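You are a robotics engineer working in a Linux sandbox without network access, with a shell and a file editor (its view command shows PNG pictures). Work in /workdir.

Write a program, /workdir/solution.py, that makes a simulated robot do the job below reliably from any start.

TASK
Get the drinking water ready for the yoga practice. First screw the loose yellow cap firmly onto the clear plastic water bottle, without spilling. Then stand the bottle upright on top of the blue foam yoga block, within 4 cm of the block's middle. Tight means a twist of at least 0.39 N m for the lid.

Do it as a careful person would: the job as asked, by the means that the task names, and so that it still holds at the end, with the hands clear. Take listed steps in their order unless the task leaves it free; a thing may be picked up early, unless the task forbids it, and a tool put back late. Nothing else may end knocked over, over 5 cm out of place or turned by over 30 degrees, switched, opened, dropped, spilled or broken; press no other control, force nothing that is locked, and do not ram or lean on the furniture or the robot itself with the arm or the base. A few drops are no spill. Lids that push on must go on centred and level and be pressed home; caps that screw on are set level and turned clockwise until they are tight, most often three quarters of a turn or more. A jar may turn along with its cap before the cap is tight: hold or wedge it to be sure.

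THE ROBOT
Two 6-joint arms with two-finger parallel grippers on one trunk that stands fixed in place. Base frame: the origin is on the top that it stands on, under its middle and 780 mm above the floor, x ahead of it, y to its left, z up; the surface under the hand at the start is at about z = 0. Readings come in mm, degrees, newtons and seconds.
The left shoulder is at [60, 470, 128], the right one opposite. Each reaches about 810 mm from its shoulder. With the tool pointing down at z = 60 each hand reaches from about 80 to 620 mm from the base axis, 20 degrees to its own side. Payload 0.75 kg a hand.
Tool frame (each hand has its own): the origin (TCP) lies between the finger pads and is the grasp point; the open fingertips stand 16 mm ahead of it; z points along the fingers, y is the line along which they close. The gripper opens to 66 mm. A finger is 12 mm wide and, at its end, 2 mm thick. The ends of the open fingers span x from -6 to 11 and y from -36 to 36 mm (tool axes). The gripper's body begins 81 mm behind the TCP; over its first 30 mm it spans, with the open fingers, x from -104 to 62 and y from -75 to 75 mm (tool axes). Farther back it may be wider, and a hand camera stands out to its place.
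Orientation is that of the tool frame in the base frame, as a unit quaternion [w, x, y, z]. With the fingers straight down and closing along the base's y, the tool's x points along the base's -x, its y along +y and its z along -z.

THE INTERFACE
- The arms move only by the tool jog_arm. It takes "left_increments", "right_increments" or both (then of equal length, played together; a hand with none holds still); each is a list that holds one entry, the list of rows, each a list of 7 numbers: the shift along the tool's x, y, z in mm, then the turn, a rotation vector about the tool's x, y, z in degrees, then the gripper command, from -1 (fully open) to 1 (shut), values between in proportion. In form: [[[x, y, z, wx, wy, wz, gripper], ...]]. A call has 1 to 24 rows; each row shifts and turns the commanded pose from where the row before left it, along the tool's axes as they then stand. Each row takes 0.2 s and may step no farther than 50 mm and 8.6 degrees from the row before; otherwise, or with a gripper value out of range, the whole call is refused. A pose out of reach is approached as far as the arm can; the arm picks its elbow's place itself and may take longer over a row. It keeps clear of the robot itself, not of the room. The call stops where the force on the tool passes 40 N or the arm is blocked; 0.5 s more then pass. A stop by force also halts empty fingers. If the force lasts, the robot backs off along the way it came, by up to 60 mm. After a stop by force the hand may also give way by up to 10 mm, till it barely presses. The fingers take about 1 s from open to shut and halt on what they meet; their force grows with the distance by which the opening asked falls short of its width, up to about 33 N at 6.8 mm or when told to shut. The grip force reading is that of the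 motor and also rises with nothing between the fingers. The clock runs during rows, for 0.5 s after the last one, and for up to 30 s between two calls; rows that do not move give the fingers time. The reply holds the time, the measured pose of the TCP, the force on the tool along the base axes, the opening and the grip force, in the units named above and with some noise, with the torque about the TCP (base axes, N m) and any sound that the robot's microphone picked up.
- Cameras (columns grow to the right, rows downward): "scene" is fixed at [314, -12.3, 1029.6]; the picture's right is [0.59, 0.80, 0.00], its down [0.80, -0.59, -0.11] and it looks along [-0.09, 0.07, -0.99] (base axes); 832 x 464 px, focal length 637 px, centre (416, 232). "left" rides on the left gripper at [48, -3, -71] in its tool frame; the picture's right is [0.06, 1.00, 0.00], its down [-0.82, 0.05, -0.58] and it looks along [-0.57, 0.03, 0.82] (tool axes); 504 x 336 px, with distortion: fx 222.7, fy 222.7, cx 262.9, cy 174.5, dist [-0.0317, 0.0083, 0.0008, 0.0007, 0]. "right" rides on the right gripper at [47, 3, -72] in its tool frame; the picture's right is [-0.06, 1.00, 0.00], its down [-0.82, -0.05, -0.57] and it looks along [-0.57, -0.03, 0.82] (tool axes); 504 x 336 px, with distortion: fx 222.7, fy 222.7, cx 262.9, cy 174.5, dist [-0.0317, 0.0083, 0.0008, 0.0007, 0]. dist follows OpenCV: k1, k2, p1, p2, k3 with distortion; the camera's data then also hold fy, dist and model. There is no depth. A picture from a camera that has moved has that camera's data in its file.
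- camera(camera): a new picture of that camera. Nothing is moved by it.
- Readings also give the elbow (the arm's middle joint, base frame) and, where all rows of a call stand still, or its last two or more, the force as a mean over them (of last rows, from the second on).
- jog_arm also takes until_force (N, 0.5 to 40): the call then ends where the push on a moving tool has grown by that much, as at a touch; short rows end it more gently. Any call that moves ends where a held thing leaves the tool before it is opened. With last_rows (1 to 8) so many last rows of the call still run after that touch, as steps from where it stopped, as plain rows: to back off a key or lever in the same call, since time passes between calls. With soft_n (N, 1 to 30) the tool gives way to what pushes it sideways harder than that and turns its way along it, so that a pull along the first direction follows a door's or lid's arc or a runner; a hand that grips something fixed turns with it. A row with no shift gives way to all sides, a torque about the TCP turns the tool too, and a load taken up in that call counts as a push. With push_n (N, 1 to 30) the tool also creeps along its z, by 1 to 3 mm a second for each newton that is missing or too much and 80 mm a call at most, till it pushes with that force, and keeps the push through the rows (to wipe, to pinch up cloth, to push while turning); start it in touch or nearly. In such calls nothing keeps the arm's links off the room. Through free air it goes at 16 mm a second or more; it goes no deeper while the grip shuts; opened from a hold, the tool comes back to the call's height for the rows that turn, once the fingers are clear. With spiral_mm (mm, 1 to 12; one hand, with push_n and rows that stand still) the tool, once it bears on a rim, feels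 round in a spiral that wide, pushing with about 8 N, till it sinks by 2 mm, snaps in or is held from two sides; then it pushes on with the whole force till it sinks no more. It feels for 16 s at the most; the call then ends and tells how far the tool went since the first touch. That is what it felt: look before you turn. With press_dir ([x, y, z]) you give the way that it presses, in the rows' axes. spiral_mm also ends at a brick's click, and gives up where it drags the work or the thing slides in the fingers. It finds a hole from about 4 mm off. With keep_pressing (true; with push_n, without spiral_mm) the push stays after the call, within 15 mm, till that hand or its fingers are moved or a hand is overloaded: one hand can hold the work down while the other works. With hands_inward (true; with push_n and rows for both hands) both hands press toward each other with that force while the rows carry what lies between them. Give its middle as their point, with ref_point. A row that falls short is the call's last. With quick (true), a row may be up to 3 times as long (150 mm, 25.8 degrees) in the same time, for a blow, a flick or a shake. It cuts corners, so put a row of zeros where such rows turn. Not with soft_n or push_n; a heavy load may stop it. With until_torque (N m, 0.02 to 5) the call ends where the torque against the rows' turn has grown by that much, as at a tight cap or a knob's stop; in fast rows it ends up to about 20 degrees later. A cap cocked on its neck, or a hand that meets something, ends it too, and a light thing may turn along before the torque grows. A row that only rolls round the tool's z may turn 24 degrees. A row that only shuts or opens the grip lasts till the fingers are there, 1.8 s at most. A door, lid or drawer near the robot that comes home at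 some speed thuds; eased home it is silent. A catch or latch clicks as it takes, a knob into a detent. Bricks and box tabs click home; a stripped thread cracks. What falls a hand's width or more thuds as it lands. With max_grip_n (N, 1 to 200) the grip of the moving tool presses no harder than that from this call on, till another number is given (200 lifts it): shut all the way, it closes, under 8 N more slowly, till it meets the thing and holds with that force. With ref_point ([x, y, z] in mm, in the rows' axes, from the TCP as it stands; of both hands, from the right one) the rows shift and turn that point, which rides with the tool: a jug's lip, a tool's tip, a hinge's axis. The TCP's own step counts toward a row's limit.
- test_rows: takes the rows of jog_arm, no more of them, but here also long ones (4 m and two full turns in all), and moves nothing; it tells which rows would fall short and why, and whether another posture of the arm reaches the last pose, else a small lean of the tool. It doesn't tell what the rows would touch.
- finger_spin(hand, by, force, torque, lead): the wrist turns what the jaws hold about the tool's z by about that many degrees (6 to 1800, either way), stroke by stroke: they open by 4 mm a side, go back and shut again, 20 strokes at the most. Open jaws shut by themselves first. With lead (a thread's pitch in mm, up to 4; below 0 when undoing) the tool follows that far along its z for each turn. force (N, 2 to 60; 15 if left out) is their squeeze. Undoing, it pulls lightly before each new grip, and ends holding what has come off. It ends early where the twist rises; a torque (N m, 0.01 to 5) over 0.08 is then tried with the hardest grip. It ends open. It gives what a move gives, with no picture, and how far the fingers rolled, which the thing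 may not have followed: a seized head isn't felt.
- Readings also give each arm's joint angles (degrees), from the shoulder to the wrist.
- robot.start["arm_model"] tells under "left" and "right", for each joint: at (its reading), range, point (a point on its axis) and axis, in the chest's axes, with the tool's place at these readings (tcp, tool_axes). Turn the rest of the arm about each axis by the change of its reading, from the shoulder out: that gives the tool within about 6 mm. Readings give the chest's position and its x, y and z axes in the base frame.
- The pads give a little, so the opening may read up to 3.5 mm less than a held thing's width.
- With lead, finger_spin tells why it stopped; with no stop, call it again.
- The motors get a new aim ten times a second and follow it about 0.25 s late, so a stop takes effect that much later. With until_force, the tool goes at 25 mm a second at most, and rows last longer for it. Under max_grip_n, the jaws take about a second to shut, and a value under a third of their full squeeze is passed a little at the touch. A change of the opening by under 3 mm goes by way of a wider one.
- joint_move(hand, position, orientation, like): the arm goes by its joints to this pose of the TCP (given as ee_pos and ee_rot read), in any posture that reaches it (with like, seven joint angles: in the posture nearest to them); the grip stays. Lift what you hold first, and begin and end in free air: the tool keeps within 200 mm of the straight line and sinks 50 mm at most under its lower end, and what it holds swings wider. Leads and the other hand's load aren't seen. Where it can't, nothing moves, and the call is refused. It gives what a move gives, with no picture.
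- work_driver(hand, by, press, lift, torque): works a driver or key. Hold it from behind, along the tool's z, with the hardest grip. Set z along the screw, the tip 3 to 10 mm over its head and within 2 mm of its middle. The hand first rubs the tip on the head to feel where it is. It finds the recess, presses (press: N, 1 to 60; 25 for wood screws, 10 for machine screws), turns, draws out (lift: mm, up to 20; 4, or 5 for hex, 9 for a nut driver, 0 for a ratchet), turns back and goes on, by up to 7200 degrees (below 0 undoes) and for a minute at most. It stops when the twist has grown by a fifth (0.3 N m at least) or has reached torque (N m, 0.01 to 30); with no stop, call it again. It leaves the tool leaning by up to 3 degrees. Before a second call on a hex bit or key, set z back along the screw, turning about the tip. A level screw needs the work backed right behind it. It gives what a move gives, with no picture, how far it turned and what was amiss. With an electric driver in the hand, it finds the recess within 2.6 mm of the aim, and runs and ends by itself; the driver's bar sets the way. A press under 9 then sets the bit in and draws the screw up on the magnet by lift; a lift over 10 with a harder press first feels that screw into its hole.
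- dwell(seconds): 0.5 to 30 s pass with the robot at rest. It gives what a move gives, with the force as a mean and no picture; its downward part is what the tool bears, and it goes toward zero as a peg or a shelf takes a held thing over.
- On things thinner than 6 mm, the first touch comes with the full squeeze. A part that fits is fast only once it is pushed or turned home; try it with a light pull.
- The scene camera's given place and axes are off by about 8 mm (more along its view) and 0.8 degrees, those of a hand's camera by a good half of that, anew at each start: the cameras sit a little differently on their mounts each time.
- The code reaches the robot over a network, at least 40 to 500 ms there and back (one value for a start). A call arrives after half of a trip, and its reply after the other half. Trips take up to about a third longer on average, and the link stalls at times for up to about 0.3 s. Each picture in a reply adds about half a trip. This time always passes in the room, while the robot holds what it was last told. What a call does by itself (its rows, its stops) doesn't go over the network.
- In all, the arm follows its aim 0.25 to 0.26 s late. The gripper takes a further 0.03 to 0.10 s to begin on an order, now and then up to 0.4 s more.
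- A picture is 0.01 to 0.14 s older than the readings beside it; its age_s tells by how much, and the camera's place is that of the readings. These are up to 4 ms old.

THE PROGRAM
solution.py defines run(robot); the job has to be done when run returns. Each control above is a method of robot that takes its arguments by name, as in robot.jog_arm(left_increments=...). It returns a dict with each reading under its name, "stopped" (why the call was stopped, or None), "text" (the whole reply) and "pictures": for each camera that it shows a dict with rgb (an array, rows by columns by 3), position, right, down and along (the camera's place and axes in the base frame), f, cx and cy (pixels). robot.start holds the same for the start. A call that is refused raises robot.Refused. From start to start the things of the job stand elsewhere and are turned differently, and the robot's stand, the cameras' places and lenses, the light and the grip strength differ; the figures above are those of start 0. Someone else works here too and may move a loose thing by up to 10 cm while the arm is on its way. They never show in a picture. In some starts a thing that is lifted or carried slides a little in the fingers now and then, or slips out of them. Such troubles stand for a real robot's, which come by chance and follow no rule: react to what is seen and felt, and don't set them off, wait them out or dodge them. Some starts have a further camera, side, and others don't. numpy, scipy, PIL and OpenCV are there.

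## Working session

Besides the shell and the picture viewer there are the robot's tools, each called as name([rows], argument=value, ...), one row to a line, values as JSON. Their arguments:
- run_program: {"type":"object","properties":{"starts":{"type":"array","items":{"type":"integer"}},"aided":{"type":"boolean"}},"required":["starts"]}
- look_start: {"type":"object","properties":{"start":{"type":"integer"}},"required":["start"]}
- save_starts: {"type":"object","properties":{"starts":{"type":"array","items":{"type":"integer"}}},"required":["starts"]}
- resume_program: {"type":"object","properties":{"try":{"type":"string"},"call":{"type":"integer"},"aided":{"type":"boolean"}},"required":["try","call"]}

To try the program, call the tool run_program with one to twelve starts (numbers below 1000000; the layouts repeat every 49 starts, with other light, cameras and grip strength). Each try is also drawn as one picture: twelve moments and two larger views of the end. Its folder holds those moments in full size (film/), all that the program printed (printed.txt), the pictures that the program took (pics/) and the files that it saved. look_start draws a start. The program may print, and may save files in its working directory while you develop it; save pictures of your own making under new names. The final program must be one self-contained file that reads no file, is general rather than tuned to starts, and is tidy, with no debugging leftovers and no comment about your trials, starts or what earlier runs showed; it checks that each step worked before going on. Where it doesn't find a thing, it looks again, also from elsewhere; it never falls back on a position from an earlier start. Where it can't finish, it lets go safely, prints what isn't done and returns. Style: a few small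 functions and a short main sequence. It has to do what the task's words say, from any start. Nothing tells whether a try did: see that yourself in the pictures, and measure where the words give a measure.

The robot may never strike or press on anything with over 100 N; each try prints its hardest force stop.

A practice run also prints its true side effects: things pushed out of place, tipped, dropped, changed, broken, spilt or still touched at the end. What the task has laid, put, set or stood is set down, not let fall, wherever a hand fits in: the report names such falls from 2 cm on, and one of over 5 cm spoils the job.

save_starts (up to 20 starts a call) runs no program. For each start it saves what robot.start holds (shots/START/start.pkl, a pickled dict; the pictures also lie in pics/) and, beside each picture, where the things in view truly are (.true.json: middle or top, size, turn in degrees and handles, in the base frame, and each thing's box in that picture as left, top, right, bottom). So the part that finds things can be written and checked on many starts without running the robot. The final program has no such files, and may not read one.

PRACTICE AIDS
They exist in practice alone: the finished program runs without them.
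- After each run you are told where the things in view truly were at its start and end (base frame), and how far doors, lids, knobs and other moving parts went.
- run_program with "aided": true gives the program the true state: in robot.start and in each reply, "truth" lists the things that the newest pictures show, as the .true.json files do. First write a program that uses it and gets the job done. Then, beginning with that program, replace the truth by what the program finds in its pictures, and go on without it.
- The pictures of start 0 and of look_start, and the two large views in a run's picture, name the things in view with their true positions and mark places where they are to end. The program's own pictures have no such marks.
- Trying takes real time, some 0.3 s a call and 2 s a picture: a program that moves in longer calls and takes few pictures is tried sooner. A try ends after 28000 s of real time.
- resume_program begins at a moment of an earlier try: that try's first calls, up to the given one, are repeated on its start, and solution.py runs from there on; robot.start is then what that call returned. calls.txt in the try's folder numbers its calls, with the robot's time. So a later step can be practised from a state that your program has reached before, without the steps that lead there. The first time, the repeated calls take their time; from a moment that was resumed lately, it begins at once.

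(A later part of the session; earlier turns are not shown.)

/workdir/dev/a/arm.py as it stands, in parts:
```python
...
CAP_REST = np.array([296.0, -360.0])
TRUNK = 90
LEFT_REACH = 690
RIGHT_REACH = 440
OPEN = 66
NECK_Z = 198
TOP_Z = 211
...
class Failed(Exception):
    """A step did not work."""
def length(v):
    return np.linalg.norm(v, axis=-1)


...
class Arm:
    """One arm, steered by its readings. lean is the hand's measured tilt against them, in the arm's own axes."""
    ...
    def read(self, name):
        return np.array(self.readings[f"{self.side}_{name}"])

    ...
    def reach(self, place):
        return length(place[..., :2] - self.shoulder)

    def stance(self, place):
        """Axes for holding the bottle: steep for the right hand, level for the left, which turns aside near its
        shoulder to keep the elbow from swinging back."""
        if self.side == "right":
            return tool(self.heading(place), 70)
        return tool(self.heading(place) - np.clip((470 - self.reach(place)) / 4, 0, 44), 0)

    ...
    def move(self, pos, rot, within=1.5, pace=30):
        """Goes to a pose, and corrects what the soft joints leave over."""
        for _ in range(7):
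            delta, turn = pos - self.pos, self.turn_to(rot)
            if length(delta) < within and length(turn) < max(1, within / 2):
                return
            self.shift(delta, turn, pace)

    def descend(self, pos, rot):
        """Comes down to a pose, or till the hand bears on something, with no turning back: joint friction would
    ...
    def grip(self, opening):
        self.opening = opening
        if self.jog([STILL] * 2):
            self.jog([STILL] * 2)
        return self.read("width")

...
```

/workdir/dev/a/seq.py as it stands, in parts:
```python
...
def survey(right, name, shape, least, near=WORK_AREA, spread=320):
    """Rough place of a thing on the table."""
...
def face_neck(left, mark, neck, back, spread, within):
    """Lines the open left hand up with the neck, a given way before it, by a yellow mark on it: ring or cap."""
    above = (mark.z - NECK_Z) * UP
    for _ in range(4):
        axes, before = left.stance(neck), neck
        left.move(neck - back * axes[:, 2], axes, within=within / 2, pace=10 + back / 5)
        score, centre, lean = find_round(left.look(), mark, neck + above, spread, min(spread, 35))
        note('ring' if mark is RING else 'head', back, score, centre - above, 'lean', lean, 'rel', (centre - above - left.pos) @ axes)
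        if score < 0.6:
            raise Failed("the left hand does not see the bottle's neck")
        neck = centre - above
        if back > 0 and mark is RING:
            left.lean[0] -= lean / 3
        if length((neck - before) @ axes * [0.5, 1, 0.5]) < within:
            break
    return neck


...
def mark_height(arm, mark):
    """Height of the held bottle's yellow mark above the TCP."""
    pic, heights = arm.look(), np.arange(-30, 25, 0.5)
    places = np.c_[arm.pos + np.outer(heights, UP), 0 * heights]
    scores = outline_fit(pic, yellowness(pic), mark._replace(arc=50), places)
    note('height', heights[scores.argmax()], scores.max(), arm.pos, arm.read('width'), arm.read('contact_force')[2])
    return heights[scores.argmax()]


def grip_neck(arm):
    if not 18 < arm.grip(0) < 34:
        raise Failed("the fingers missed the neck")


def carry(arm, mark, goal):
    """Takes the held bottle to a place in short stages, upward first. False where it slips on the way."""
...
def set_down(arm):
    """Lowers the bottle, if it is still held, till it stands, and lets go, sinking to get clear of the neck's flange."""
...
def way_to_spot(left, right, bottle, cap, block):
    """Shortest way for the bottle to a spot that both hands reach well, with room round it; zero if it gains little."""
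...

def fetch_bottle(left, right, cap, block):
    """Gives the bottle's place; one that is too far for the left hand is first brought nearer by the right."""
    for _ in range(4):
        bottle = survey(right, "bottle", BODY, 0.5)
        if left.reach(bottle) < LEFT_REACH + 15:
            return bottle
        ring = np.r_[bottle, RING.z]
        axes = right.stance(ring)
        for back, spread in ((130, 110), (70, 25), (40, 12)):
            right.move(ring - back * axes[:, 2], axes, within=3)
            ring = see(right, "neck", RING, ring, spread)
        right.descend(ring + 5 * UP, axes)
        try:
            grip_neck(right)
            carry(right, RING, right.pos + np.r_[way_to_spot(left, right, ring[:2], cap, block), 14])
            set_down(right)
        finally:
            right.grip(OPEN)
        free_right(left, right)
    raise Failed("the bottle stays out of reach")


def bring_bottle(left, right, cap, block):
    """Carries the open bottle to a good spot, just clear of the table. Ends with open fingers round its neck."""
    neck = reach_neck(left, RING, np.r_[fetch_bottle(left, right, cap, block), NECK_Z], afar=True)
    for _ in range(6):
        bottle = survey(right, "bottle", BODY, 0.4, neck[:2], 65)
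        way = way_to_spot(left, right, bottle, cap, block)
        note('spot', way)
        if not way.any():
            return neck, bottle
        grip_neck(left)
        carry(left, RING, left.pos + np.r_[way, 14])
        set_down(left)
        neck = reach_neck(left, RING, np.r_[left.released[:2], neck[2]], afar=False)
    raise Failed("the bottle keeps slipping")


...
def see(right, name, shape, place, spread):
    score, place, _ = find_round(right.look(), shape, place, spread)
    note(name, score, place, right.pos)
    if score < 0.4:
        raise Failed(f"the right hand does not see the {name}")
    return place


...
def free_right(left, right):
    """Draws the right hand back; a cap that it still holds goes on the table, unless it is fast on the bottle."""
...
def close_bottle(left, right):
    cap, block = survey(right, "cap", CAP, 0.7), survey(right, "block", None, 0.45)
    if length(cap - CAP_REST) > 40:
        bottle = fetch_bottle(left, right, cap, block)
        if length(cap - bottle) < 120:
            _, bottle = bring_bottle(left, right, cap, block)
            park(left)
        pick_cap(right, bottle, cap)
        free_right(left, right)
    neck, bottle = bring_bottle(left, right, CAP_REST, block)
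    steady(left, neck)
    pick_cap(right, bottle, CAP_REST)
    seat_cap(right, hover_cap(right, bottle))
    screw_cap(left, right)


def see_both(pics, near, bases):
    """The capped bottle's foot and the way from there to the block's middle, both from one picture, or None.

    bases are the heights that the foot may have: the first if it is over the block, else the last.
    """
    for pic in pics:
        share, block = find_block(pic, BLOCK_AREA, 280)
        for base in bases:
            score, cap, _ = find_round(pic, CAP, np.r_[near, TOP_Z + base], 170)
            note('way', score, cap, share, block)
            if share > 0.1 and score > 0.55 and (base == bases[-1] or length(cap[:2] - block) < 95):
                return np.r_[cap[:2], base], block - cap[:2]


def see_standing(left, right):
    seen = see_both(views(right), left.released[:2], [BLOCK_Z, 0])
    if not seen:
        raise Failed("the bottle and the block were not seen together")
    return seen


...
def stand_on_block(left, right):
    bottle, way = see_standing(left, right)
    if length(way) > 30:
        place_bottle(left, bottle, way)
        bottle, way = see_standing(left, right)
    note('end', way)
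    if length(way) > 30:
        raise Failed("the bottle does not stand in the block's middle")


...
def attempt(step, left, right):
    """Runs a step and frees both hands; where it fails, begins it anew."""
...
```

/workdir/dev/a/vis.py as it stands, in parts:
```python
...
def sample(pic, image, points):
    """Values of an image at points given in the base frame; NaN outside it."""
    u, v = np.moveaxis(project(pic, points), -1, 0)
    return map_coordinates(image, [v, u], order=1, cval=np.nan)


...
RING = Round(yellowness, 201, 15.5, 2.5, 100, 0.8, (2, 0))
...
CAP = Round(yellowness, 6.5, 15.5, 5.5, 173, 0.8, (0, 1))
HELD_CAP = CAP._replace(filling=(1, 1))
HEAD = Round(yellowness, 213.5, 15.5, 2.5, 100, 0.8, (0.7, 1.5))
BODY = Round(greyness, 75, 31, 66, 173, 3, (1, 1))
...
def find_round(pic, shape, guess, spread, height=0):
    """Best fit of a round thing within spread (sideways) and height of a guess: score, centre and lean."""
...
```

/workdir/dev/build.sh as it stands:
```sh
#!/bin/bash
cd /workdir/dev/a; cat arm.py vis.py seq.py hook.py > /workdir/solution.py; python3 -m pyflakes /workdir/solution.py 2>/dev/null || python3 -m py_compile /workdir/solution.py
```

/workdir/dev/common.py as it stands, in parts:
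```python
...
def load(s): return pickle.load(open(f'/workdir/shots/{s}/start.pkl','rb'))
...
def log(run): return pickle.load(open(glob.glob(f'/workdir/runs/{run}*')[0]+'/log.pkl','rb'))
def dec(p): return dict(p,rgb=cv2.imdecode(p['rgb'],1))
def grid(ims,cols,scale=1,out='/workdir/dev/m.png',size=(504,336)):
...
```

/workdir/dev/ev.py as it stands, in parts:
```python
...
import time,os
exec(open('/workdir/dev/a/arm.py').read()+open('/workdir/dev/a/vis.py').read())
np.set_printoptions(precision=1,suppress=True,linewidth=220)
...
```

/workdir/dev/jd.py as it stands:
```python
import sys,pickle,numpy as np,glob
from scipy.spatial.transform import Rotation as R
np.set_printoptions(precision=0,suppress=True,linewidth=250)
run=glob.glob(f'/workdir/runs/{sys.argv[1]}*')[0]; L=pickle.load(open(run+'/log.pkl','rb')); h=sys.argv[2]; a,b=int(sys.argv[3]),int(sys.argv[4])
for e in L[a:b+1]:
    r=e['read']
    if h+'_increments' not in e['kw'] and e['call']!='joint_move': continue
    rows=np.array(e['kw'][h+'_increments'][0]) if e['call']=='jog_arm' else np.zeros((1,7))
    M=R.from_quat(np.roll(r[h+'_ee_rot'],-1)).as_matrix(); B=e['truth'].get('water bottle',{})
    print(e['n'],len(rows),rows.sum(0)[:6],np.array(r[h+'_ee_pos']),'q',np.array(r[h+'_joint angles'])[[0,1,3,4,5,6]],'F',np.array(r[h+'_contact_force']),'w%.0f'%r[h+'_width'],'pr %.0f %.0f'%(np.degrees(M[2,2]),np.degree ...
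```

```bash
cd /workdir/dev; python3 - <<'E'
p='a/arm.py'; s=open(p).read()
s=s.replace("LEFT_REACH = 690\n","LEFT_REACH = 650\nLEFT_LIMIT = 695\n")
open(p,'w').write(s)
p='a/vis.py'; s=open(p).read()
s=s.replace("HELD_CAP = ","TOP = CAP._replace(z=TOP_Z)\nHELD_CAP = ")
open(p,'w').write(s)
p='a/seq.py'; s=open(p).read()
a=s.index("def fetch_bottle"); b=s.index("def bring_bottle")
s=s[:a]+'''def fetch_bottle(left, right, mark, bottle, cap, block):
    """Brings a bottle that is too far for the left hand nearer with the right, held from above."""
    top = np.r_[bottle, mark.z]
    axes = right.stance(top)
    for back, spread in ((130, 110), (70, 25), (40, 12)):
        right.move(top - back * axes[:, 2], axes, within=3)
        top = see(right, "bottle's top", mark, top, spread)
    right.descend(np.r_[top[:2], NECK_Z + 8], axes)
    try:
        grip_neck(right)
        carry(right, mark, right.pos + np.r_[way_to_spot(left, right, bottle, cap, block), 14])
        set_down(right)
    finally:
        right.grip(OPEN)
    free_right(left, right)


def find_bottle(left, right, cap, block):
    """The open bottle's place, once it is within the left hand's reach."""
    for _ in range(4):
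        bottle = survey(right, "bottle", BODY, 0.5)
        if left.reach(bottle) < LEFT_LIMIT:
            return bottle
        fetch_bottle(left, right, RING, bottle, cap, block)
    raise Failed("the bottle stays out of reach")


'''+s[b:]
s=s.replace("np.r_[fetch_bottle(left, right, cap, block), NECK_Z]","np.r_[find_bottle(left, right, cap, block), NECK_Z]").replace("bottle = fetch_bottle(left, right, cap, block)","bottle = find_bottle(left, right, cap, block)")
s=s.replace('''    bottle, way = see_standing(left, right)
    if length(way) > 30:
        place''','''    bottle, way = see_standing(left, right)
    if left.reach(bottle) > LEFT_LIMIT:
        fetch_bottle(left, right, TOP, bottle[:2], CAP_REST, bottle[:2] + way)
        bottle, way = see_standing(left, right)
    if length(way) > 30:
        place''')
s=s.replace("find_round(pic, CAP, np.r_[near, TOP_Z + base], 170)","find_round(pic, TOP, np.r_[near, TOP.z + base], 170)")
open(p,'w').write(s)
E
./build.sh; cat > res.py <<'E'

_run0 = _run
def _run(robot):
    robot.start['pictures'] = {c: robot.camera(camera=c)['pictures'][c] for c in ('scene', 'left', 'right')}
    readings = dict(robot.start)
    left, right = Arm(robot, "left", readings), Arm(robot, "right", readings)
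    left.released = np.array([340., -220, 0])
    attempt(stand_on_block, left, right)
E
cat res.py >> ../solution.py
```

```text
(no output)
```

resume_program(try="034_start71", call=544, aided=true)

```text
start 71: the program ran to its end; ended at 770 s after 228 calls; force stops 5, the hardest at 40 N; side effects: none; picture: runs/035_start71/film.png
truly, at the start (base frame, mm): water bottle middle [169.0, -74.0, 107.0], turned 37.0 degrees; foam yoga block middle [285.0, 98.0, 38.0], turned -162.0 degrees; lid middle [230.0, -150.0, 7.0], turned -90.0 degrees; hand towel middle [491.0, 570.0, 3.0]; flaxseed eye pillow middle [226.0, -525.0, 12.0]; cork yoga block middle [420.0, -550.0, 38.0], turned -2.0 degrees
truly, at the end (base frame, mm): water bottle middle [269.0, 93.0, 183.0], turned 50.0 degrees; foam yoga block middle [285.0, 98.0, 38.0], turned -162.0 degrees; lid middle [269.0, 93.0, 286.0], turned -78.0 degrees; hand towel middle [491.0, 570.0, 3.0]
stand_on_block: the bottle slid in the fingers
```

```bash
cd /workdir/dev; ./build.sh; grep -v " head" ../runs/035_start71/notes.txt | awk '!/ height/ || NR%3==0' | cut -c1-130 | head -42
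```

```text
4 way 0.84 [ 320.9 -188.5  287. ] 0.88 [278. 110.] | B [ 343 -219  107] 0/41 C [ 343 -219  210] 0/-86 K [285  98  38] 0/-162
4 way 1.00 [ 334.2 -205.5  211. ] 0.88 [278. 110.] | B [ 343 -219  107] 0/41 C [ 343 -219  210] 0/-86 K [285  98  38] 0/-162
7 bottle's top 0.97 [ 329.3 -228.2  211. ] [ 303.  -236.8  332. ] | B [ 343 -219  107] 0/41 C [ 343 -219  210] 0/-86
10 bottle's top 0.91 [ 332.1 -229.5  211. ] [ 312.2 -245.5  275.9] | B [ 343 -219  107] 0/41 C [ 343 -219  210] 0/-86
13 bottle's top 0.84 [ 333.3 -229.4  211. ] [ 322.6 -238.6  248.5] | B [ 343 -219  107] 0/41 C [ 343 -219  210] 0/-86
20 height 4.50 0.86 [ 334.2 -229.8  204.7] 27.80 4.70 | B [ 342 -218  107] 1/41 C [ 341 -217  210] 1/-86
26 height 5.50 0.85 [ 331.1 -231.   217. ] 27.70 -10.60 | B [ 339 -218  120] 0/38 C [ 339 -219  223] 0/-89
32 height 4.50 0.81 [ 315.7 -207.9  224.3] 27.30 -8.30 | B [ 323 -193  127] 1/42 C [ 322 -195  230] 1/-85
38 height 5.50 0.79 [ 294.5 -159.8  219.8] 27.30 -4.40 | B [ 300 -143  122] 0/49 C [ 300 -144  226] 1/-79
45 down [ 295.8 -158.7  203.5] 27.10 | B [ 300 -143  107] 0/49 C [ 301 -143  210] 1/-79
54 way 0.94 [ 281.7 -120.1  287. ] 0.88 [280. 110.] | B [ 299 -143  107] 0/49 C [ 299 -143  210] 0/-79 K [285  98  38] 0/-162
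54 way 1.00 [ 290.4 -130.9  211. ] 0.88 [280. 110.] | B [ 299 -143  107] 0/49 C [ 299 -143  210] 0/-79 K [285  98  38] 0/-162
73 way 0.96 [ 288.2 -131.4  211. ] 0.42 [278. 108.] | B [ 297 -144  107] 0/49 C [ 297 -144  210] 0/-79 K [285  98  38] 0/-162
73 go [-10.2 239.4] | B [ 297 -144  107] 0/49 C [ 297 -144  210] 0/-79 K [285  98  38] 0/-162
74 height 17.00 0.48 [ 287.9 -143.7  185.5] 30.90 -1.50 | B [ 297 -144  107] 0/49 C [ 297 -144  210] 0/-79
80 height 17.00 0.49 [ 286.3 -143.8  192.1] 30.90 -13.60 | B [ 295 -145  114] 1/48 C [ 295 -143  217] 1/-79
86 height 18.00 0.58 [ 285.  -130.1  199. ] 30.90 -9.90 | B [ 295 -132  121] 1/49 C [ 294 -129  224] 1/-79
88 FAILED the bottle slid in the fingers | B [ 296 -119  123] 1/49 C [ 295 -117  226] 1/-78
103 down [ 287.3 -117.2  193.7] 8.10 | B [ 292 -119  108] 5/49 C [ 298 -114  211] 5/-79
109 way 0.96 [ 269.2 -103.3  287. ] 0.88 [280. 110.] | B [ 285 -124  107] 0/49 C [ 285 -124  210] 0/-79 K [285  98  38] 0/-162
109 way 1.00 [ 276.6 -113.5  211. ] 0.88 [280. 110.] | B [ 285 -124  107] 0/49 C [ 285 -124  210] 0/-79 K [285  98  38] 0/-162
124 way 0.95 [ 277.7 -114.3  211. ] 0.44 [278. 112.] | B [ 282 -125  107] 2/49 C [ 285 -125  211] 2/-79 K [285  98  38] 0/-162
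124 go [  0.3 226.3] | B [ 282 -125  107] 2/49 C [ 285 -125  211] 2/-79 K [285  98  38] 0/-162
127 height 18.50 0.85 [ 277.7 -131.4  193.7] 25.40 -2.70 | B [ 282 -126  107] 2/49 C [ 286 -126  211] 2/-79
133 height 18.50 0.97 [ 278.7 -131.1  195.4] 24.20 -11.30 | B [ 278 -127  109] 5/49 C [ 288 -125  213] 5/-79
139 height 20.00 0.97 [ 276.9 -127.5  214.8] 23.80 -10.00 | B [ 280 -125  128] 4/49 C [ 286 -120  232] 4/-79
145 height 19.50 0.98 [278.4 -92.5 208.2] 23.80 -9.30 | B [281 -89 122] 4/50 C [287 -86 225] 4/-78
150 height 20.00 0.98 [279.8 -89.3 222.5] 23.80 -15.30 | B [281 -85 137] 4/51 C [288 -83 240] 4/-77
156 height 19.00 0.98 [277.5 -89.5 251.3] 23.80 -15.80 | B [279 -87 165] 4/50 C [286 -83 268] 4/-77
162 height 19.00 0.99 [277.1 -88.8 281.1] 23.80 -15.40 | B [278 -86 195] 4/50 C [285 -83 298] 4/-78
168 height 19.50 0.99 [274.1 -93.3 300.7] 23.80 -9.10 | B [275 -92 214] 5/49 C [282 -87 318] 5/-78
174 height 17.50 0.99 [278.4 -93.9 291.5] 23.80 1.20 | B [279 -91 204] 4/50 C [286 -88 308] 4/-78
179 height 18.50 0.99 [276.9 -91.1 278.8] 23.80 -6.90 | B [277 -86 192] 4/50 C [285 -85 296] 4/-78
185 height 19.50 0.99 [277.6 -88.1 294.2] 23.80 -4.90 | B [279 -85 208] 4/50 C [285 -82 311] 4/-78
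191 height 18.50 1.00 [276.9 -47.1 289.7] 23.80 -5.20 | B [277 -44 203] 4/51 C [284 -41 307] 4/-76
197 height 20.00 0.99 [278.4  11.1 290.4] 23.80 -7.50 | B [278  14 204] 4/54 C [285  18 308] 4/-73
203 height 19.00 0.99 [277.9  71.9 288.9] 23.80 -4.00 | B [277  76 203] 5/54 C [284  79 307] 5/-74
206 way 1.00 [276.2 106.8 307. ] 0.43 [278. 110.] | B [276  96 204] 4/50 C [283  99 308] 4/-78 K [285  98  38] 0/-162
206 over [277.   92.6 289.7] (array([276.2, 106.8,  96. ]), array([1.8, 3.2])) | B [276  96 204] 4/50 C [283  99 308] 4/-78 K [285
215 down [276.5  92.5 269.2] 10.40 | B [276  96 184] 4/50 C [284  99 287] 4/-78
218 way 1.00 [261.4 100.4 287. ] 0.44 [278. 110.] | B [269  93 183] 0/50 C [269  93 286] 0/-78 K [285  98  38] 0/-162
218 stood (array([261.4, 100.4,  76. ]), array([16.6,  9.6])) | B [269  93 183] 0/50 C [269  93 286] 0/-78 K [285  98  38] 0/-162
```

```bash
cd /workdir/dev; awk '$1>=55 && $1<=124' ../runs/035_start71/notes.txt | grep " head" | cut -d'|' -f1; python3 jd.py 035_start71 left 62 73 | cut -c1-130; cat > t25.py <<'E'
import sys,glob,pickle,numpy as np
o=[]
for path in sorted([r for i in sys.argv[1].split(',') for r in glob.glob(f'/workdir/runs/{i}_*')]):
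    L=pickle.load(open(path+'/log.pkl','rb')); N=[(t,a,e) for e in L for t,a in e.get('notes',[])]
    for i,(t,a,e) in enumerate(N[:-3]):
        if t in('ring','head') and a[0]==0:
            nx=[x for x in N[i+1:i+5] if x[0] in('height','ring','head','steady')]
            if nx and nx[0][0]=='height': o.append('%s%.0f/%.0f/w%.0f'%(t[0],a[6][0],nx[0][1][0],nx[0][1][3]))
print(' '.join(o))
E
python3 t25.py 031,032,034
```

```text
56 head 150.00 1.00 [ 281.4 -139.5  188.9] lean 3.00 rel [  4.4 -17.1 157.5] 
60 head 70 1.00 [ 285.4 -145.3  191.3] lean 5.70 rel [-1.7  1.3 75. ] 
63 head 35 0.95 [ 286.8 -145.5  191. ] lean 9.00 rel [ 0.1  1.2 34.9] 
71 head 0 0.91 [ 288.7 -148.1  193.2] lean 7.50 rel [-7.4  0.4  3.9] 
111 head 150.00 1.00 [ 268.4 -123.3  190. ] lean 2.40 rel [  5.5 -15.6 157.5] 
115 head 70 1.00 [ 271.6 -126.8  191.6] lean 5.70 rel [-2.9  2.2 74.5] 
118 head 35 0.97 [ 272.8 -125.3  189.9] lean 9.90 rel [ 1.8  0.1 33.9] 
120 head 0 0.92 [ 275.  -129.4  194.2] lean 5.10 rel [-4.7  0.8  4. ] 
122 head 0 0.87 [ 275.2 -128.1  191.9] lean 9.30 rel [ 2.1  1.4 -1.6] 
62 1 [-1. -0.  3. -0.  0.  0.] [ 274. -113.  191.] q [ 70.  26. 102.  -0. -38.   0.] F [-7. 14.  1.] w66 pr 0 -0 Bt 0 
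64 4 [ 0.  1. 35. -0.  0.  0.] [ 288. -146.  190.] q [ 70.  31.  92.   0. -33.  -0.] F [-7. 16.  1.] w66 pr -0 -0 Bt 0 
65 1 [-2. -0. -1.  0. -0.  0.] [ 288. -147.  188.] q [ 70.  31.  92.   0. -33.  -0.] F [-5. 11. -0.] w66 pr -0 0 Bt 0 
66 1 [-3. -0. -1.  0. -0. -0.] [ 287. -147.  187.] q [ 70.  31.  92.   0. -32.  -0.] F [-4.  7. -2.] w66 pr -1 0 Bt 0 
67 1 [-4. -0. -1. -0. -1. -0.] [ 287. -147.  188.] q [ 70.  31.  92.   0. -33.  -0.] F [  3. -11.   0.] w66 pr -1 0 Bt 0 
68 1 [-3. -0. -1.  0. -1. -0.] [ 288. -147.  190.] q [ 70.  31.  92.   0. -34.  -0.] F [  5. -13.   0.] w66 pr 0 -0 Bt 0 
69 1 [-1. -0. -1.  0.  0.  0.] [ 286. -145.  186.] q [ 70.  31.  93.  -0. -34.   0.] F [  4. -16.  -4.] w66 pr -0 -0 Bt 0 
70 1 [-5.  1.  1. -0. -0.  0.] [ 287. -145.  186.] q [ 70.  31.  93.  -0. -34.   0.] F [  4. -14.  -8.] w66 pr -0 0 Bt 0 
72 2 [0. 0. 0. 0. 0. 0.] [ 288. -144.  186.] q [ 70.  31.  93.  -0. -33.  -0.] F [ 4. -9. -2.] w31 pr -1 0 Bt 0 
r0/3/w27 h-0/14/w26 r2/2/w26 h-0/16/w26 r-1/2/w26 h3/13/w26 r-4/5/w29 h-1/16/w25 r-0/0/w26 h0/15/w27 r1/2/w28 r0/2/w26 h0/16/w26 r2/0/w26 h3/16/w26 r-0/4/w26 h-4/19/w28 h-0/17/w25 h-1/11/w26 r1/2/w26 r-1/4/w26 r-0/4/w26 h5/-1/w25 h5/3/w25 r-1/2/w27 r0/2/w25 h-1/18/w27 r2/3/w25 r2/3/w25 h-1/14/w26 r-2/1/w25 h1/14/w25 r1/2/w25 h2/15/w26 r1/1/w26 h-0/13/w27 h-1/16/w28 r1/1/w25 h-1/14/w26 r1/2/w26 r0/0/w26 r2/0/w26 h-4/14/w28 r1/-1/w25 h-0/16/w24 r-5/5/w30 h-2/18/w27 r1/4/w24 h-1/15/w27 r-1/4/w26 r-5/6/w30 h-2/16/w27 h2/14/w25 r2/2/w24 h1/16/w26 h7/12/w25 r1/2/w26 r1/2/w27 h-0/16/w26 h-1/16/w26 h1/15/w26 h-8/21/w30 h-5/20/w27 r-1/2/w27 h-0/18/w25 h-1/14/w27
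```

```bash
cd /workdir/dev; python3 - <<'E'
p='a/seq.py'; s=open(p).read()
s=s.replace("axes, before = left.stance(neck), neck","axes = left.stance(neck)")
s=s.replace("if length((neck - before) @ axes * [0.5, 1, 0.5]) < within:","if length(((neck - left.pos) @ axes - [0, 0, back]) * [0.6, 1, 0.6]) < within:")
s=s.replace("np.arange(-30, 25, 0.5)","mark.z - NECK_Z + np.arange(-35, 20, 0.5)")
open(p,'w').write(s)
import random; random.seed(5)
print([s for s in random.sample(range(100,999999),80) if s%49<40][:48])
E
./build.sh
```

```text
[267953, 376051, 833920, 724085, 988330, 775939, 683804, 967227, 555887, 30514, 881268, 488340, 813751, 989281, 261250, 680599, 54472, 164570, 118805, 389953, 910731, 258650, 399353, 570274, 107027, 601920, 261542, 13851, 766801, 428077, 191020, 960957, 909696, 803021, 408454, 167457, 835969, 75525, 145608, 648042, 647545, 466544, 132953, 1961, 913834, 5671, 219730, 811271]
```

run_program(starts=[267953,376051,833920,724085,988330,775939,683804,967227,555887,30514,881268,488340], aided=true)

```text
start 267953: the program ran to its end; ended at 394 s after 498 calls; force stops 0; side effects: none; picture: runs/036_start267953/film.png
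truly, at the start (base frame, mm): water bottle middle [187.0, -36.0, 107.0], turned -150.0 degrees; foam yoga block middle [346.0, 141.0, 38.0], turned 166.0 degrees; lid middle [230.0, -200.0, 7.0], turned -90.0 degrees
truly, at the end (base frame, mm): water bottle middle [354.0, 137.0, 183.0], turned -126.0 degrees; foam yoga block middle [346.0, 141.0, 38.0], turned 166.0 degrees; lid middle [354.0, 137.0, 286.0], turned -63.0 degrees; hand towel middle [491.0, 520.0, 3.0]

start 376051: the program ran to its end; ended at 400 s after 410 calls; force stops 0; side effects: none; picture: runs/036_start376051/film.png
truly, at the start (base frame, mm): water bottle middle [453.0, -96.0, 107.0], turned 106.0 degrees; foam yoga block middle [248.0, 232.0, 38.0], turned 120.0 degrees; lid middle [280.0, -150.0, 7.0], turned -90.0 degrees
truly, at the end (base frame, mm): water bottle middle [251.0, 236.0, 183.0], turned 67.0 degrees; foam yoga block middle [248.0, 232.0, 38.0], turned 120.0 degrees; lid middle [251.0, 236.0, 286.0], turned 172.0 degrees; hand towel middle [541.0, 570.0, 3.0]

start 833920: the program ran to its end; ended at 337 s after 312 calls; force stops 0; side effects: none; picture: runs/036_start833920/film.png
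truly, at the start (base frame, mm): water bottle middle [369.0, -266.0, 107.0], turned 135.0 degrees; foam yoga block middle [345.0, 32.0, 38.0], turned -137.0 degrees; flaxseed eye pillow middle [276.0, -625.0, 12.0]; cork yoga block middle [470.0, -650.0, 38.0], turned -2.0 degrees; lid middle [280.0, -250.0, 7.0], turned -90.0 degrees; hand towel middle [541.0, 470.0, 3.0]
truly, at the end (base frame, mm): water bottle middle [332.0, 41.0, 183.0], turned -178.0 degrees; foam yoga block middle [345.0, 32.0, 38.0], turned -137.0 degrees; lid middle [332.0, 41.0, 286.0], turned -83.0 degrees; hand towel middle [541.0, 470.0, 3.0]

start 724085: the program ran to its end; ended at 417 s after 341 calls; force stops 0; side effects: none; picture: runs/036_start724085/film.png
truly, at the start (base frame, mm): water bottle middle [297.0, -26.0, 107.0], turned -179.0 degrees; foam yoga block middle [270.0, 184.0, 38.0], turned -36.0 degrees; lid middle [230.0, -200.0, 7.0], turned -90.0 degrees
truly, at the end (base frame, mm): water bottle middle [268.0, 197.0, 183.0], turned 162.0 degrees; foam yoga block middle [270.0, 184.0, 38.0], turned -36.0 degrees; lid middle [268.0, 197.0, 286.0], turned -99.0 degrees; hand towel middle [491.0, 520.0, 3.0]

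start 988330: the program ran to its end; ended at 388 s after 322 calls; force stops 0; side effects: none; picture: runs/036_start988330/film.png
truly, at the start (base frame, mm): water bottle middle [303.0, -24.0, 107.0], turned 123.0 degrees; foam yoga block middle [409.0, 196.0, 38.0], turned -72.0 degrees; lid middle [280.0, -150.0, 7.0], turned -90.0 degrees
truly, at the end (base frame, mm): water bottle middle [419.0, 190.0, 183.0], turned 142.0 degrees; foam yoga block middle [409.0, 196.0, 38.0], turned -72.0 degrees; lid middle [419.0, 190.0, 286.0], turned -64.0 degrees; hand towel middle [541.0, 570.0, 3.0]

start 775939: the program ran to its end; ended at 374 s after 372 calls; force stops 0; side effects: none; picture: runs/036_start775939/film.png
truly, at the start (base frame, mm): water bottle middle [333.0, -91.0, 107.0], turned 166.0 degrees; foam yoga block middle [316.0, 230.0, 38.0], turned 40.0 degrees; lid middle [230.0, -150.0, 7.0], turned -90.0 degrees
truly, at the end (base frame, mm): water bottle middle [319.0, 239.0, 183.0], turned 160.0 degrees; foam yoga block middle [316.0, 230.0, 38.0], turned 40.0 degrees; lid middle [319.0, 239.0, 286.0], turned -91.0 degrees; hand towel middle [491.0, 570.0, 3.0]

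start 683804: the program ran to its end; ended at 340 s after 339 calls; force stops 0; side effects: none; picture: runs/036_start683804/film.png
truly, at the start (base frame, mm): water bottle middle [349.0, 117.0, 107.0], turned -50.0 degrees; foam yoga block middle [398.0, 272.0, 38.0], turned -4.0 degrees; flaxseed eye pillow middle [276.0, -525.0, 12.0]; cork yoga block middle [470.0, -550.0, 38.0], turned -2.0 degrees
truly, at the end (base frame, mm): water bottle middle [394.0, 267.0, 183.0], turned -47.0 degrees; foam yoga block middle [398.0, 272.0, 38.0], turned -4.0 degrees; lid middle [394.0, 267.0, 286.0], turned -66.0 degrees; hand towel middle [541.0, 570.0, 3.0]

start 967227: the program ran to its end; ended at 397 s after 295 calls; force stops 0; side effects: none; picture: runs/036_start967227/film.png
truly, at the start (base frame, mm): water bottle middle [303.0, -22.0, 107.0], turned 96.0 degrees; foam yoga block middle [147.0, 199.0, 38.0], turned 110.0 degrees; lid middle [230.0, -200.0, 7.0], turned -90.0 degrees
truly, at the end (base frame, mm): water bottle middle [141.0, 195.0, 183.0], turned 45.0 degrees; foam yoga block middle [147.0, 199.0, 38.0], turned 110.0 degrees; hand towel middle [491.0, 520.0, 3.0]; lid middle [141.0, 195.0, 286.0], turned -132.0 degrees

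start 555887: the program ran to its end; ended at 332 s after 323 calls; force stops 0; side effects: none; picture: runs/036_start555887/film.png
truly, at the start (base frame, mm): water bottle middle [444.0, -63.0, 107.0], turned 31.0 degrees; foam yoga block middle [254.0, 169.0, 38.0], turned 27.0 degrees; lid middle [280.0, -200.0, 7.0], turned -90.0 degrees; hand towel middle [541.0, 520.0, 3.0]
truly, at the end (base frame, mm): water bottle middle [245.0, 178.0, 183.0], turned -3.0 degrees; foam yoga block middle [254.0, 169.0, 38.0], turned 27.0 degrees; lid middle [245.0, 178.0, 286.0], turned -118.0 degrees; hand towel middle [541.0, 520.0, 3.0]

start 30514: the program ran to its end; ended at 315 s after 341 calls; force stops 0; side effects: none; picture: runs/036_start30514/film.png
truly, at the start (base frame, mm): water bottle middle [356.0, -84.0, 107.0], turned -2.0 degrees; foam yoga block middle [110.0, 205.0, 38.0], turned -63.0 degrees; lid middle [230.0, -200.0, 7.0], turned -90.0 degrees
truly, at the end (base frame, mm): water bottle middle [108.0, 203.0, 183.0], turned -57.0 degrees; foam yoga block middle [110.0, 205.0, 38.0], turned -63.0 degrees; hand towel middle [491.0, 520.0, 3.0]

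start 881268: the program ran to its end; ended at 399 s after 291 calls; force stops 0; side effects: none; picture: runs/036_start881268/film.png
truly, at the start (base frame, mm): water bottle middle [224.0, -5.0, 107.0], turned -99.0 degrees; foam yoga block middle [270.0, 208.0, 38.0], turned -149.0 degrees; lid middle [280.0, -200.0, 7.0], turned -90.0 degrees; left prop table drawer middle [322.0, 88.0, -117.0], slid to 0.0 (shut 0.0, open 705.0)
truly, at the end (base frame, mm): water bottle middle [272.0, 204.0, 183.0], turned -111.0 degrees; foam yoga block middle [270.0, 208.0, 38.0], turned -149.0 degrees; lid middle [272.0, 204.0, 286.0], turned -90.0 degrees; hand towel middle [541.0, 520.0, 3.0]
truly, parts that move: left prop table drawer slides from 0 (shut) to 705 (open) mm: 0 at the start, 0 to 0 on the way, 0 at the end

start 488340: the program ran to its end; ended at 299 s after 317 calls; force stops 0; side effects: none; picture: runs/036_start488340/film.png
truly, at the start (base frame, mm): water bottle middle [326.0, 3.0, 107.0], turned 174.0 degrees; foam yoga block middle [243.0, 270.0, 38.0], turned -175.0 degrees; lid middle [280.0, -200.0, 7.0], turned -90.0 degrees
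truly, at the end (base frame, mm): water bottle middle [240.0, 294.0, 183.0], turned 142.0 degrees; foam yoga block middle [243.0, 270.0, 38.0], turned -175.0 degrees; lid middle [240.0, 294.0, 286.0], turned -97.0 degrees; hand towel middle [541.0, 520.0, 3.0]
```

```bash
cd /workdir/dev; export OMP_NUM_THREADS=1; python3 summ.py 036 | cut -c1-230; python3 t23.py 034,036 | head; cat > t26.py <<'E'
import sys,glob,pickle,numpy as np
for path in sorted([r for i in sys.argv[1].split(',') for r in glob.glob(f'/workdir/runs/{i}_*')]):
    try: L=pickle.load(open(path+'/log.pkl','rb'))
    except: continue
    for i,e in enumerate(L[:-3]):
        for h in('left','right'):
            k=e['kw'].get(h+'_increments')
            if k and k[0][-1][6]==1 and e['read'][h+'_finger_force']<12:
                p=L[i-1]; n='lid' if h=='right' else 'water bottle'; z=lambda x:int(x['truth'][n]['centre'][2])
                print(path.split('/')[-1],e['n'],h,'z',z(p),z(e),z(L[i+2]),'w',p['read'][h+'_width'],e['read'][h+'_width'],L[i+2]['read'][h+'_width'],'f',e['read'][h+'_finger_force'])
E
python3 t26.py 022,024,025,026,031,032,034,036
```

```text
036_start30514 off 3 z 183 cap 103 maxtilt 5 twist 0.70@266 free 0.02 n7 | ring 0.88 head 0.95 cap 0.49 neck 0.77 ht 0.60 views 6,9 held 5 slides 5 end [2. 0.] 342 
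036_start267953 off 9 z 183 cap 103 maxtilt 4 twist 0.60@260 free 0.10 n4 | ring 0.89 head 0.82 cap 0.81 neck 0.97 ht 0.77 views 7,34 held 3 slides 5 end [-7.  7.] 499 
036_start376051 off 5 z 183 cap 103 maxtilt 7 twist 0.68@332 free 0.07 n5 | ring 0.88 head 0.88 cap 0.57 neck 1.00 ht 0.60 views 7,9 held 6 slides 7 SLIP[(85, 'l'), (281, 'l')] end [-6. -2.] 411 
036_start488340 off 24 z 183 cap 103 maxtilt 8 twist 0.69@266 free 0.02 n8 | ring 0.88 head 0.89 cap 0.59 neck 1.00 ht 0.69 views 6,6 held 3 slides 4 end [  2. -21.] 318 
036_start555887 off 13 z 183 cap 103 maxtilt 4 twist 0.65@282 free 0.03 n6 | ring 0.91 head 0.86 cap 0.61 neck 0.78 ht 0.77 views 6,6 held 4 slides 4 end [10. -7.] 324 
036_start683804 off 6 z 183 cap 103 maxtilt 3 twist 0.60@260 free 0.07 n5 | ring 0.85 head 0.89 cap 0.74 neck 0.89 ht 0.75 views 6,6 held 4 slides 5 end [4. 6.] 340 
036_start724085 off 13 z 183 cap 103 maxtilt 6 twist 0.60@277 free -0.01 n9 | ring 0.88 head 0.93 cap 0.56 neck 0.99 ht 0.55 views 7,6 held 2 slides 4 SLIP[(68, 'l'), (255, 'l')] end [ 2. -9.] 342 
036_start775939 off 9 z 183 cap 103 maxtilt 4 twist 0.60@274 free 0.04 n7 | ring 0.82 head 0.80 cap 0.66 neck 0.82 ht 0.70 views 9,6 held 4 slides 4 end [-0. -7.] 373 
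036_start833920 off 16 z 183 cap 103 maxtilt 5 twist 0.59@272 free 0.03 n9 | ring 0.86 head 0.90 cap 0.68 neck 0.97 ht 0.73 views 6,6 held 3 slides 6 end [ 12. -12.] 313 
036_start881268 off 4 z 183 cap 103 maxtilt 4 twist 0.66@278 free 0.01 n9 | ring 0.81 head 0.86 cap 0.79 neck 0.94 ht 0.57 views 6,7 held 5 slides 4 end [-0.  5.] 292 
036_start967227 off 7 z 183 cap 103 maxtilt 4 twist 0.61@257 free 0.09 n4 | ring 0.87 head 0.89 cap 0.77 neck 0.91 ht 0.63 views 6,6 held 3 slides 5 end [4. 6.] 296 
036_start988330 off 12 z 183 cap 103 maxtilt 4 twist 0.53@275 free 0.07 n9 | ring 0.87 head 0.87 cap 0.58 neck 0.88 ht 0.63 views 6,6 held 2 slides 5 end [-10.   4.] 323 
024_start13 33 left z 107 107 107 w 28.4 29.0 25.0 f 0.1
024_start13 79 left z 121 107 107 w 24.1 20.6 0.1 f 0.1
025_start16 26 left z 110 112 107 w 23.9 24.6 25.2 f 0.2
025_start16 28 left z 107 107 107 w 24.6 25.2 24.4 f 0.5
025_start20 158 right z 18 28 279 w 30.2 31.2 30.1 f 0.3
025_start20 383 left z 204 202 198 w 25.4 27.0 26.1 f 0.3
026_start20 311 left z 188 193 198 w 27.2 27.4 26.3 f 0.3
026_start20 357 left z 184 192 202 w 25.6 26.8 26.9 f 0.2
026_start20 359 left z 192 202 202 w 26.8 26.9 26.9 f 0.0
026_start20 404 left z 200 206 203 w 25.1 26.2 25.5 f 0.0
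026_start25 113 right z 14 32 26 w 30.3 31.5 29.9 f 0.3
031_start31 276 left z 107 109 110 w 27.7 27.9 26.4 f 0.7
032_start32 170 right z 7 7 30 w 50.0 36.6 30.7 f 0.0
034_start68 154 right z 21 31 282 w 30.3 31.5 30.5 f 0.2
036_start376051 85 left z 120 107 107 w 23.4 0.3 62.5 f 1.1
036_start376051 281 left z 110 117 124 w 24.7 25.2 24.5 f 0.1
036_start724085 68 left z 108 107 108 w 24.4 25.2 25.6 f 0.8
036_start724085 255 left z 120 119 120 w 25.0 25.3 24.3 f 0.9
```

```bash
cd /workdir/dev; grep " go \| over\| down\| stood\| end\|FAILED" ../runs/036_start267953/notes.txt | cut -c1-190 | tail -32;  grep " way" ../runs/036_start267953/notes.txt | cut -c1-110 | head -14; grep " go \| over\| down\| stood\| end\|FAILED" ../runs/036_start488340/notes.txt | cut -c1-190 | tail -5
```

```text
139 down [219.  -22.7 146. ] 10.80 | B [187 -36 107] 0/-150 C [187 -36 210] 0/-86
170 go [156.3 178.3] | B [187 -35 107] 0/-148 C [186 -35 210] 0/-84 K [346 141  38] 0/166
232 over [372.9 156.1 279.8] (array([347.7, 146.1,  96. ]), array([-34.3,  53.5])) | B [348 135 201] 2/-126 C [350 138 305] 2/-63 K [346 141  38] 0/166
245 over [338.8 209.8 279.9] (array([322.1, 192.1,  96. ]), array([ 35.9, -48.1])) | B [308 194 193] 3/-141 C [312 193 296] 3/-77 K [346 141  38] 0/166
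257 over [374.1 164.7 280.2] (array([349.1, 154.2,  96. ]), array([-41.1,  47.5])) | B [350 144 201] 2/-127 C [352 146 304] 2/-63 K [346 141  38] 0/166
276 over [332.1 212.5 279.6] (array([316.1, 194.4,  96. ]), array([ 41.9, -50.4])) | B [300 198 192] 3/-143 C [306 196 295] 3/-79 K [346 141  38] 0/166
290 over [374.1 162.1 279.5] (array([348.7, 152.8,  96. ]), array([-35.8,  46.7])) | B [350 141 200] 2/-126 C [351 144 304] 2/-63 K [346 141  38] 0/166
303 over [339.8 208.4 280. ] (array([323.2, 190.5,  96. ]), array([ 34.8, -46.5])) | B [309 192 193] 3/-141 C [313 191 296] 3/-77 K [346 141  38] 0/166
310 down [339.2 208.1 269.3] 13.10 | B [309 191 183] 3/-140 C [313 191 287] 3/-77
314 stood (array([314.9, 193.8,  76. ]), array([ 43.1, -49.8])) | B [304 192 183] 0/-140 C [304 192 286] 0/-77 K [346 141  38] 0/166
332 go [ 46.2 -48.7] | B [304 192 183] 0/-140 C [305 192 286] 0/-77 K [346 141  38] 0/166
355 over [377.1 161.6 294.3] (array([357.8, 147.4,  96. ]), array([ 0.9, -2.7])) | B [357 141 211] 3/-124 C [353 144 315] 3/-60 K [346 141  38] 0/166
364 down [376.6 161.8 266.4] 16.10 | B [357 141 184] 3/-124 C [352 144 287] 3/-60
367 stood (array([360. , 144.4,  76. ]), array([-40. ,  53.6])) | B [362 137 183] 0/-124 C [362 137 286] 0/-60 K [346 141  38] 0/166
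381 go [-43.8  52.3] | B [364 138 183] 1/-123 C [365 139 286] 1/-59 K [346 141  38] 0/166
406 over [343.1 209.7 282.3] (array([325.4, 192.7,  96. ]), array([ 32.6, -48.7])) | B [312 195 192] 2/-141 C [316 193 296] 2/-77 K [346 141  38] 0/166
418 over [375.8 161.7 282.5] (array([349.1, 152.1,  96. ]), array([-32.6,  46.5])) | B [353 142 201] 1/-127 C [352 144 305] 1/-63 K [346 141  38] 0/166
435 over [344.5 207.5 283. ] (array([327.1, 190.5,  96. ]), array([ 30.9, -46.5])) | B [315 192 193] 1/-140 C [317 191 297] 1/-76 K [346 141  38] 0/166
447 over [375.8 161.2 282.6] (array([348.7, 152.2,  96. ]), array([-32.2,  46.4])) | B [353 141 201] 1/-127 C [352 144 304] 1/-63 K [346 141  38] 0/166
464 over [343.9 207.2 282.4] (array([325.8, 190.8,  96. ]), array([ 32.2, -46.8])) | B [314 192 193] 1/-140 C [316 191 297] 1/-76 K [346 141  38] 0/166
476 over [377.1 160.6 282.2] (array([349.1, 152.1,  96. ]), array([-32.6,  46.5])) | B [354 141 201] 2/-127 C [353 143 304] 2/-63 K [346 141  38] 0/166
483 down [377.7 160.7 264.3] 9.90 | B [354 140 183] 2/-126 C [353 143 287] 2/-63
487 stood (array([364.8, 136.9,  76. ]), array([-6.8,  7.1])) | B [354 137 183] 0/-126 C [354 137 286] 0/-63 K [346 141  38] 0/166
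492 end [-6.9  6.6] | B [354 137 183] 0/-126 C [354 137 286] 0/-63 K [346 141  38] 0/166
145 way 0.74 [161.3  51.9 287. ] 0.46 [342. 152.] | B [187 -36 107] 0/-150 C [187 -36 210] 0/-86 K [346 141  3
145 way 0.89 [187.  -27.1 211. ] 0.46 [342. 152.] | B [187 -36 107] 0/-150 C [187 -36 210] 0/-86 K [346 141  3
170 way 0.89 [185.7 -26.3 211. ] 0.36 [342. 152.] | B [187 -35 107] 0/-148 C [186 -35 210] 0/-84 K [346 141  3
232 way 0.81 [347.7 146.1 307. ] 0.11 [313.3 199.6] | B [348 135 201] 2/-126 C [350 138 305] 2/-63 K [346 141 
244 way 0.80 [305.3 207.1 307. ] 0.06 [312. 200.] | B [308 194 193] 3/-141 C [312 193 296] 3/-77 K [346 141  3
245 way 1.00 [322.1 192.1 307. ] 0.62 [358. 144.] | B [308 194 193] 3/-141 C [312 193 296] 3/-77 K [346 141  3
257 way 0.76 [349.1 154.2 307. ] 0.10 [308.  201.7] | B [350 144 201] 2/-127 C [352 146 304] 2/-63 K [346 141 
275 way 0.81 [297.9 211.3 307. ] 0.06 [312. 200.] | B [300 198 192] 3/-143 C [306 196 295] 3/-79 K [346 141  3
276 way 1.00 [316.1 194.4 307. ] 0.65 [358. 144.] | B [300 198 192] 3/-143 C [306 196 295] 3/-79 K [346 141  3
290 way 0.82 [348.7 152.8 307. ] 0.11 [312.9 199.5] | B [350 141 200] 2/-126 C [351 144 304] 2/-63 K [346 141 
302 way 0.78 [306.1 206.5 307. ] 0.06 [311.8 200.4] | B [309 192 193] 3/-141 C [313 191 296] 3/-77 K [346 141 
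303 way 0.99 [323.2 190.5 307. ] 0.61 [358. 144.] | B [309 192 193] 3/-141 C [313 191 296] 3/-77 K [346 141  3
313 way 0.84 [303.3 199.9 287. ] 0.07 [309.7 201. ] | B [304 192 183] 0/-140 C [304 192 286] 0/-77 K [346 141 
314 way 1.00 [314.9 193.8 287. ] 0.58 [358. 144.] | B [304 192 183] 0/-140 C [304 192 286] 0/-77 K [346 141  3
214 go [-23.8 384.3] | B [ 266 -108  107] 1/162 C [ 266 -109  210] 1/-77 K [243 270  38] 0/-175
296 over [223.3 273.  295.7] (array([231.3, 291.6,  96. ]), array([ 4.7, -1.6])) | B [238 283 211] 6/140 C [237 272 314] 6/-99 K [243 270  38] 0/-175
305 down [224.3 273.3 268.1] 34.40 | B [240 283 184] 6/143 C [239 273 287] 6/-97
308 stood (array([233.7, 311.4,  76. ]), array([  2.3, -21.4])) | B [240 294 183] 0/142 C [240 294 286] 0/-97 K [243 270  38] 0/-175
311 end [  1.9 -20.9] | B [240 294 183] 0/142 C [240 294 286] 0/-97 K [243 270  38] 0/-175
```

```bash
cd /workdir/dev; python3 - <<'E'
from common import *
L=log('036_start267953')
grid([(dec(p)['rgb'],f'{n} {c}') for n in (145,232,245) for c,p in L[n]['pics'].items()],3,1,size=(560,312))
E
```

```text
(no output)
```

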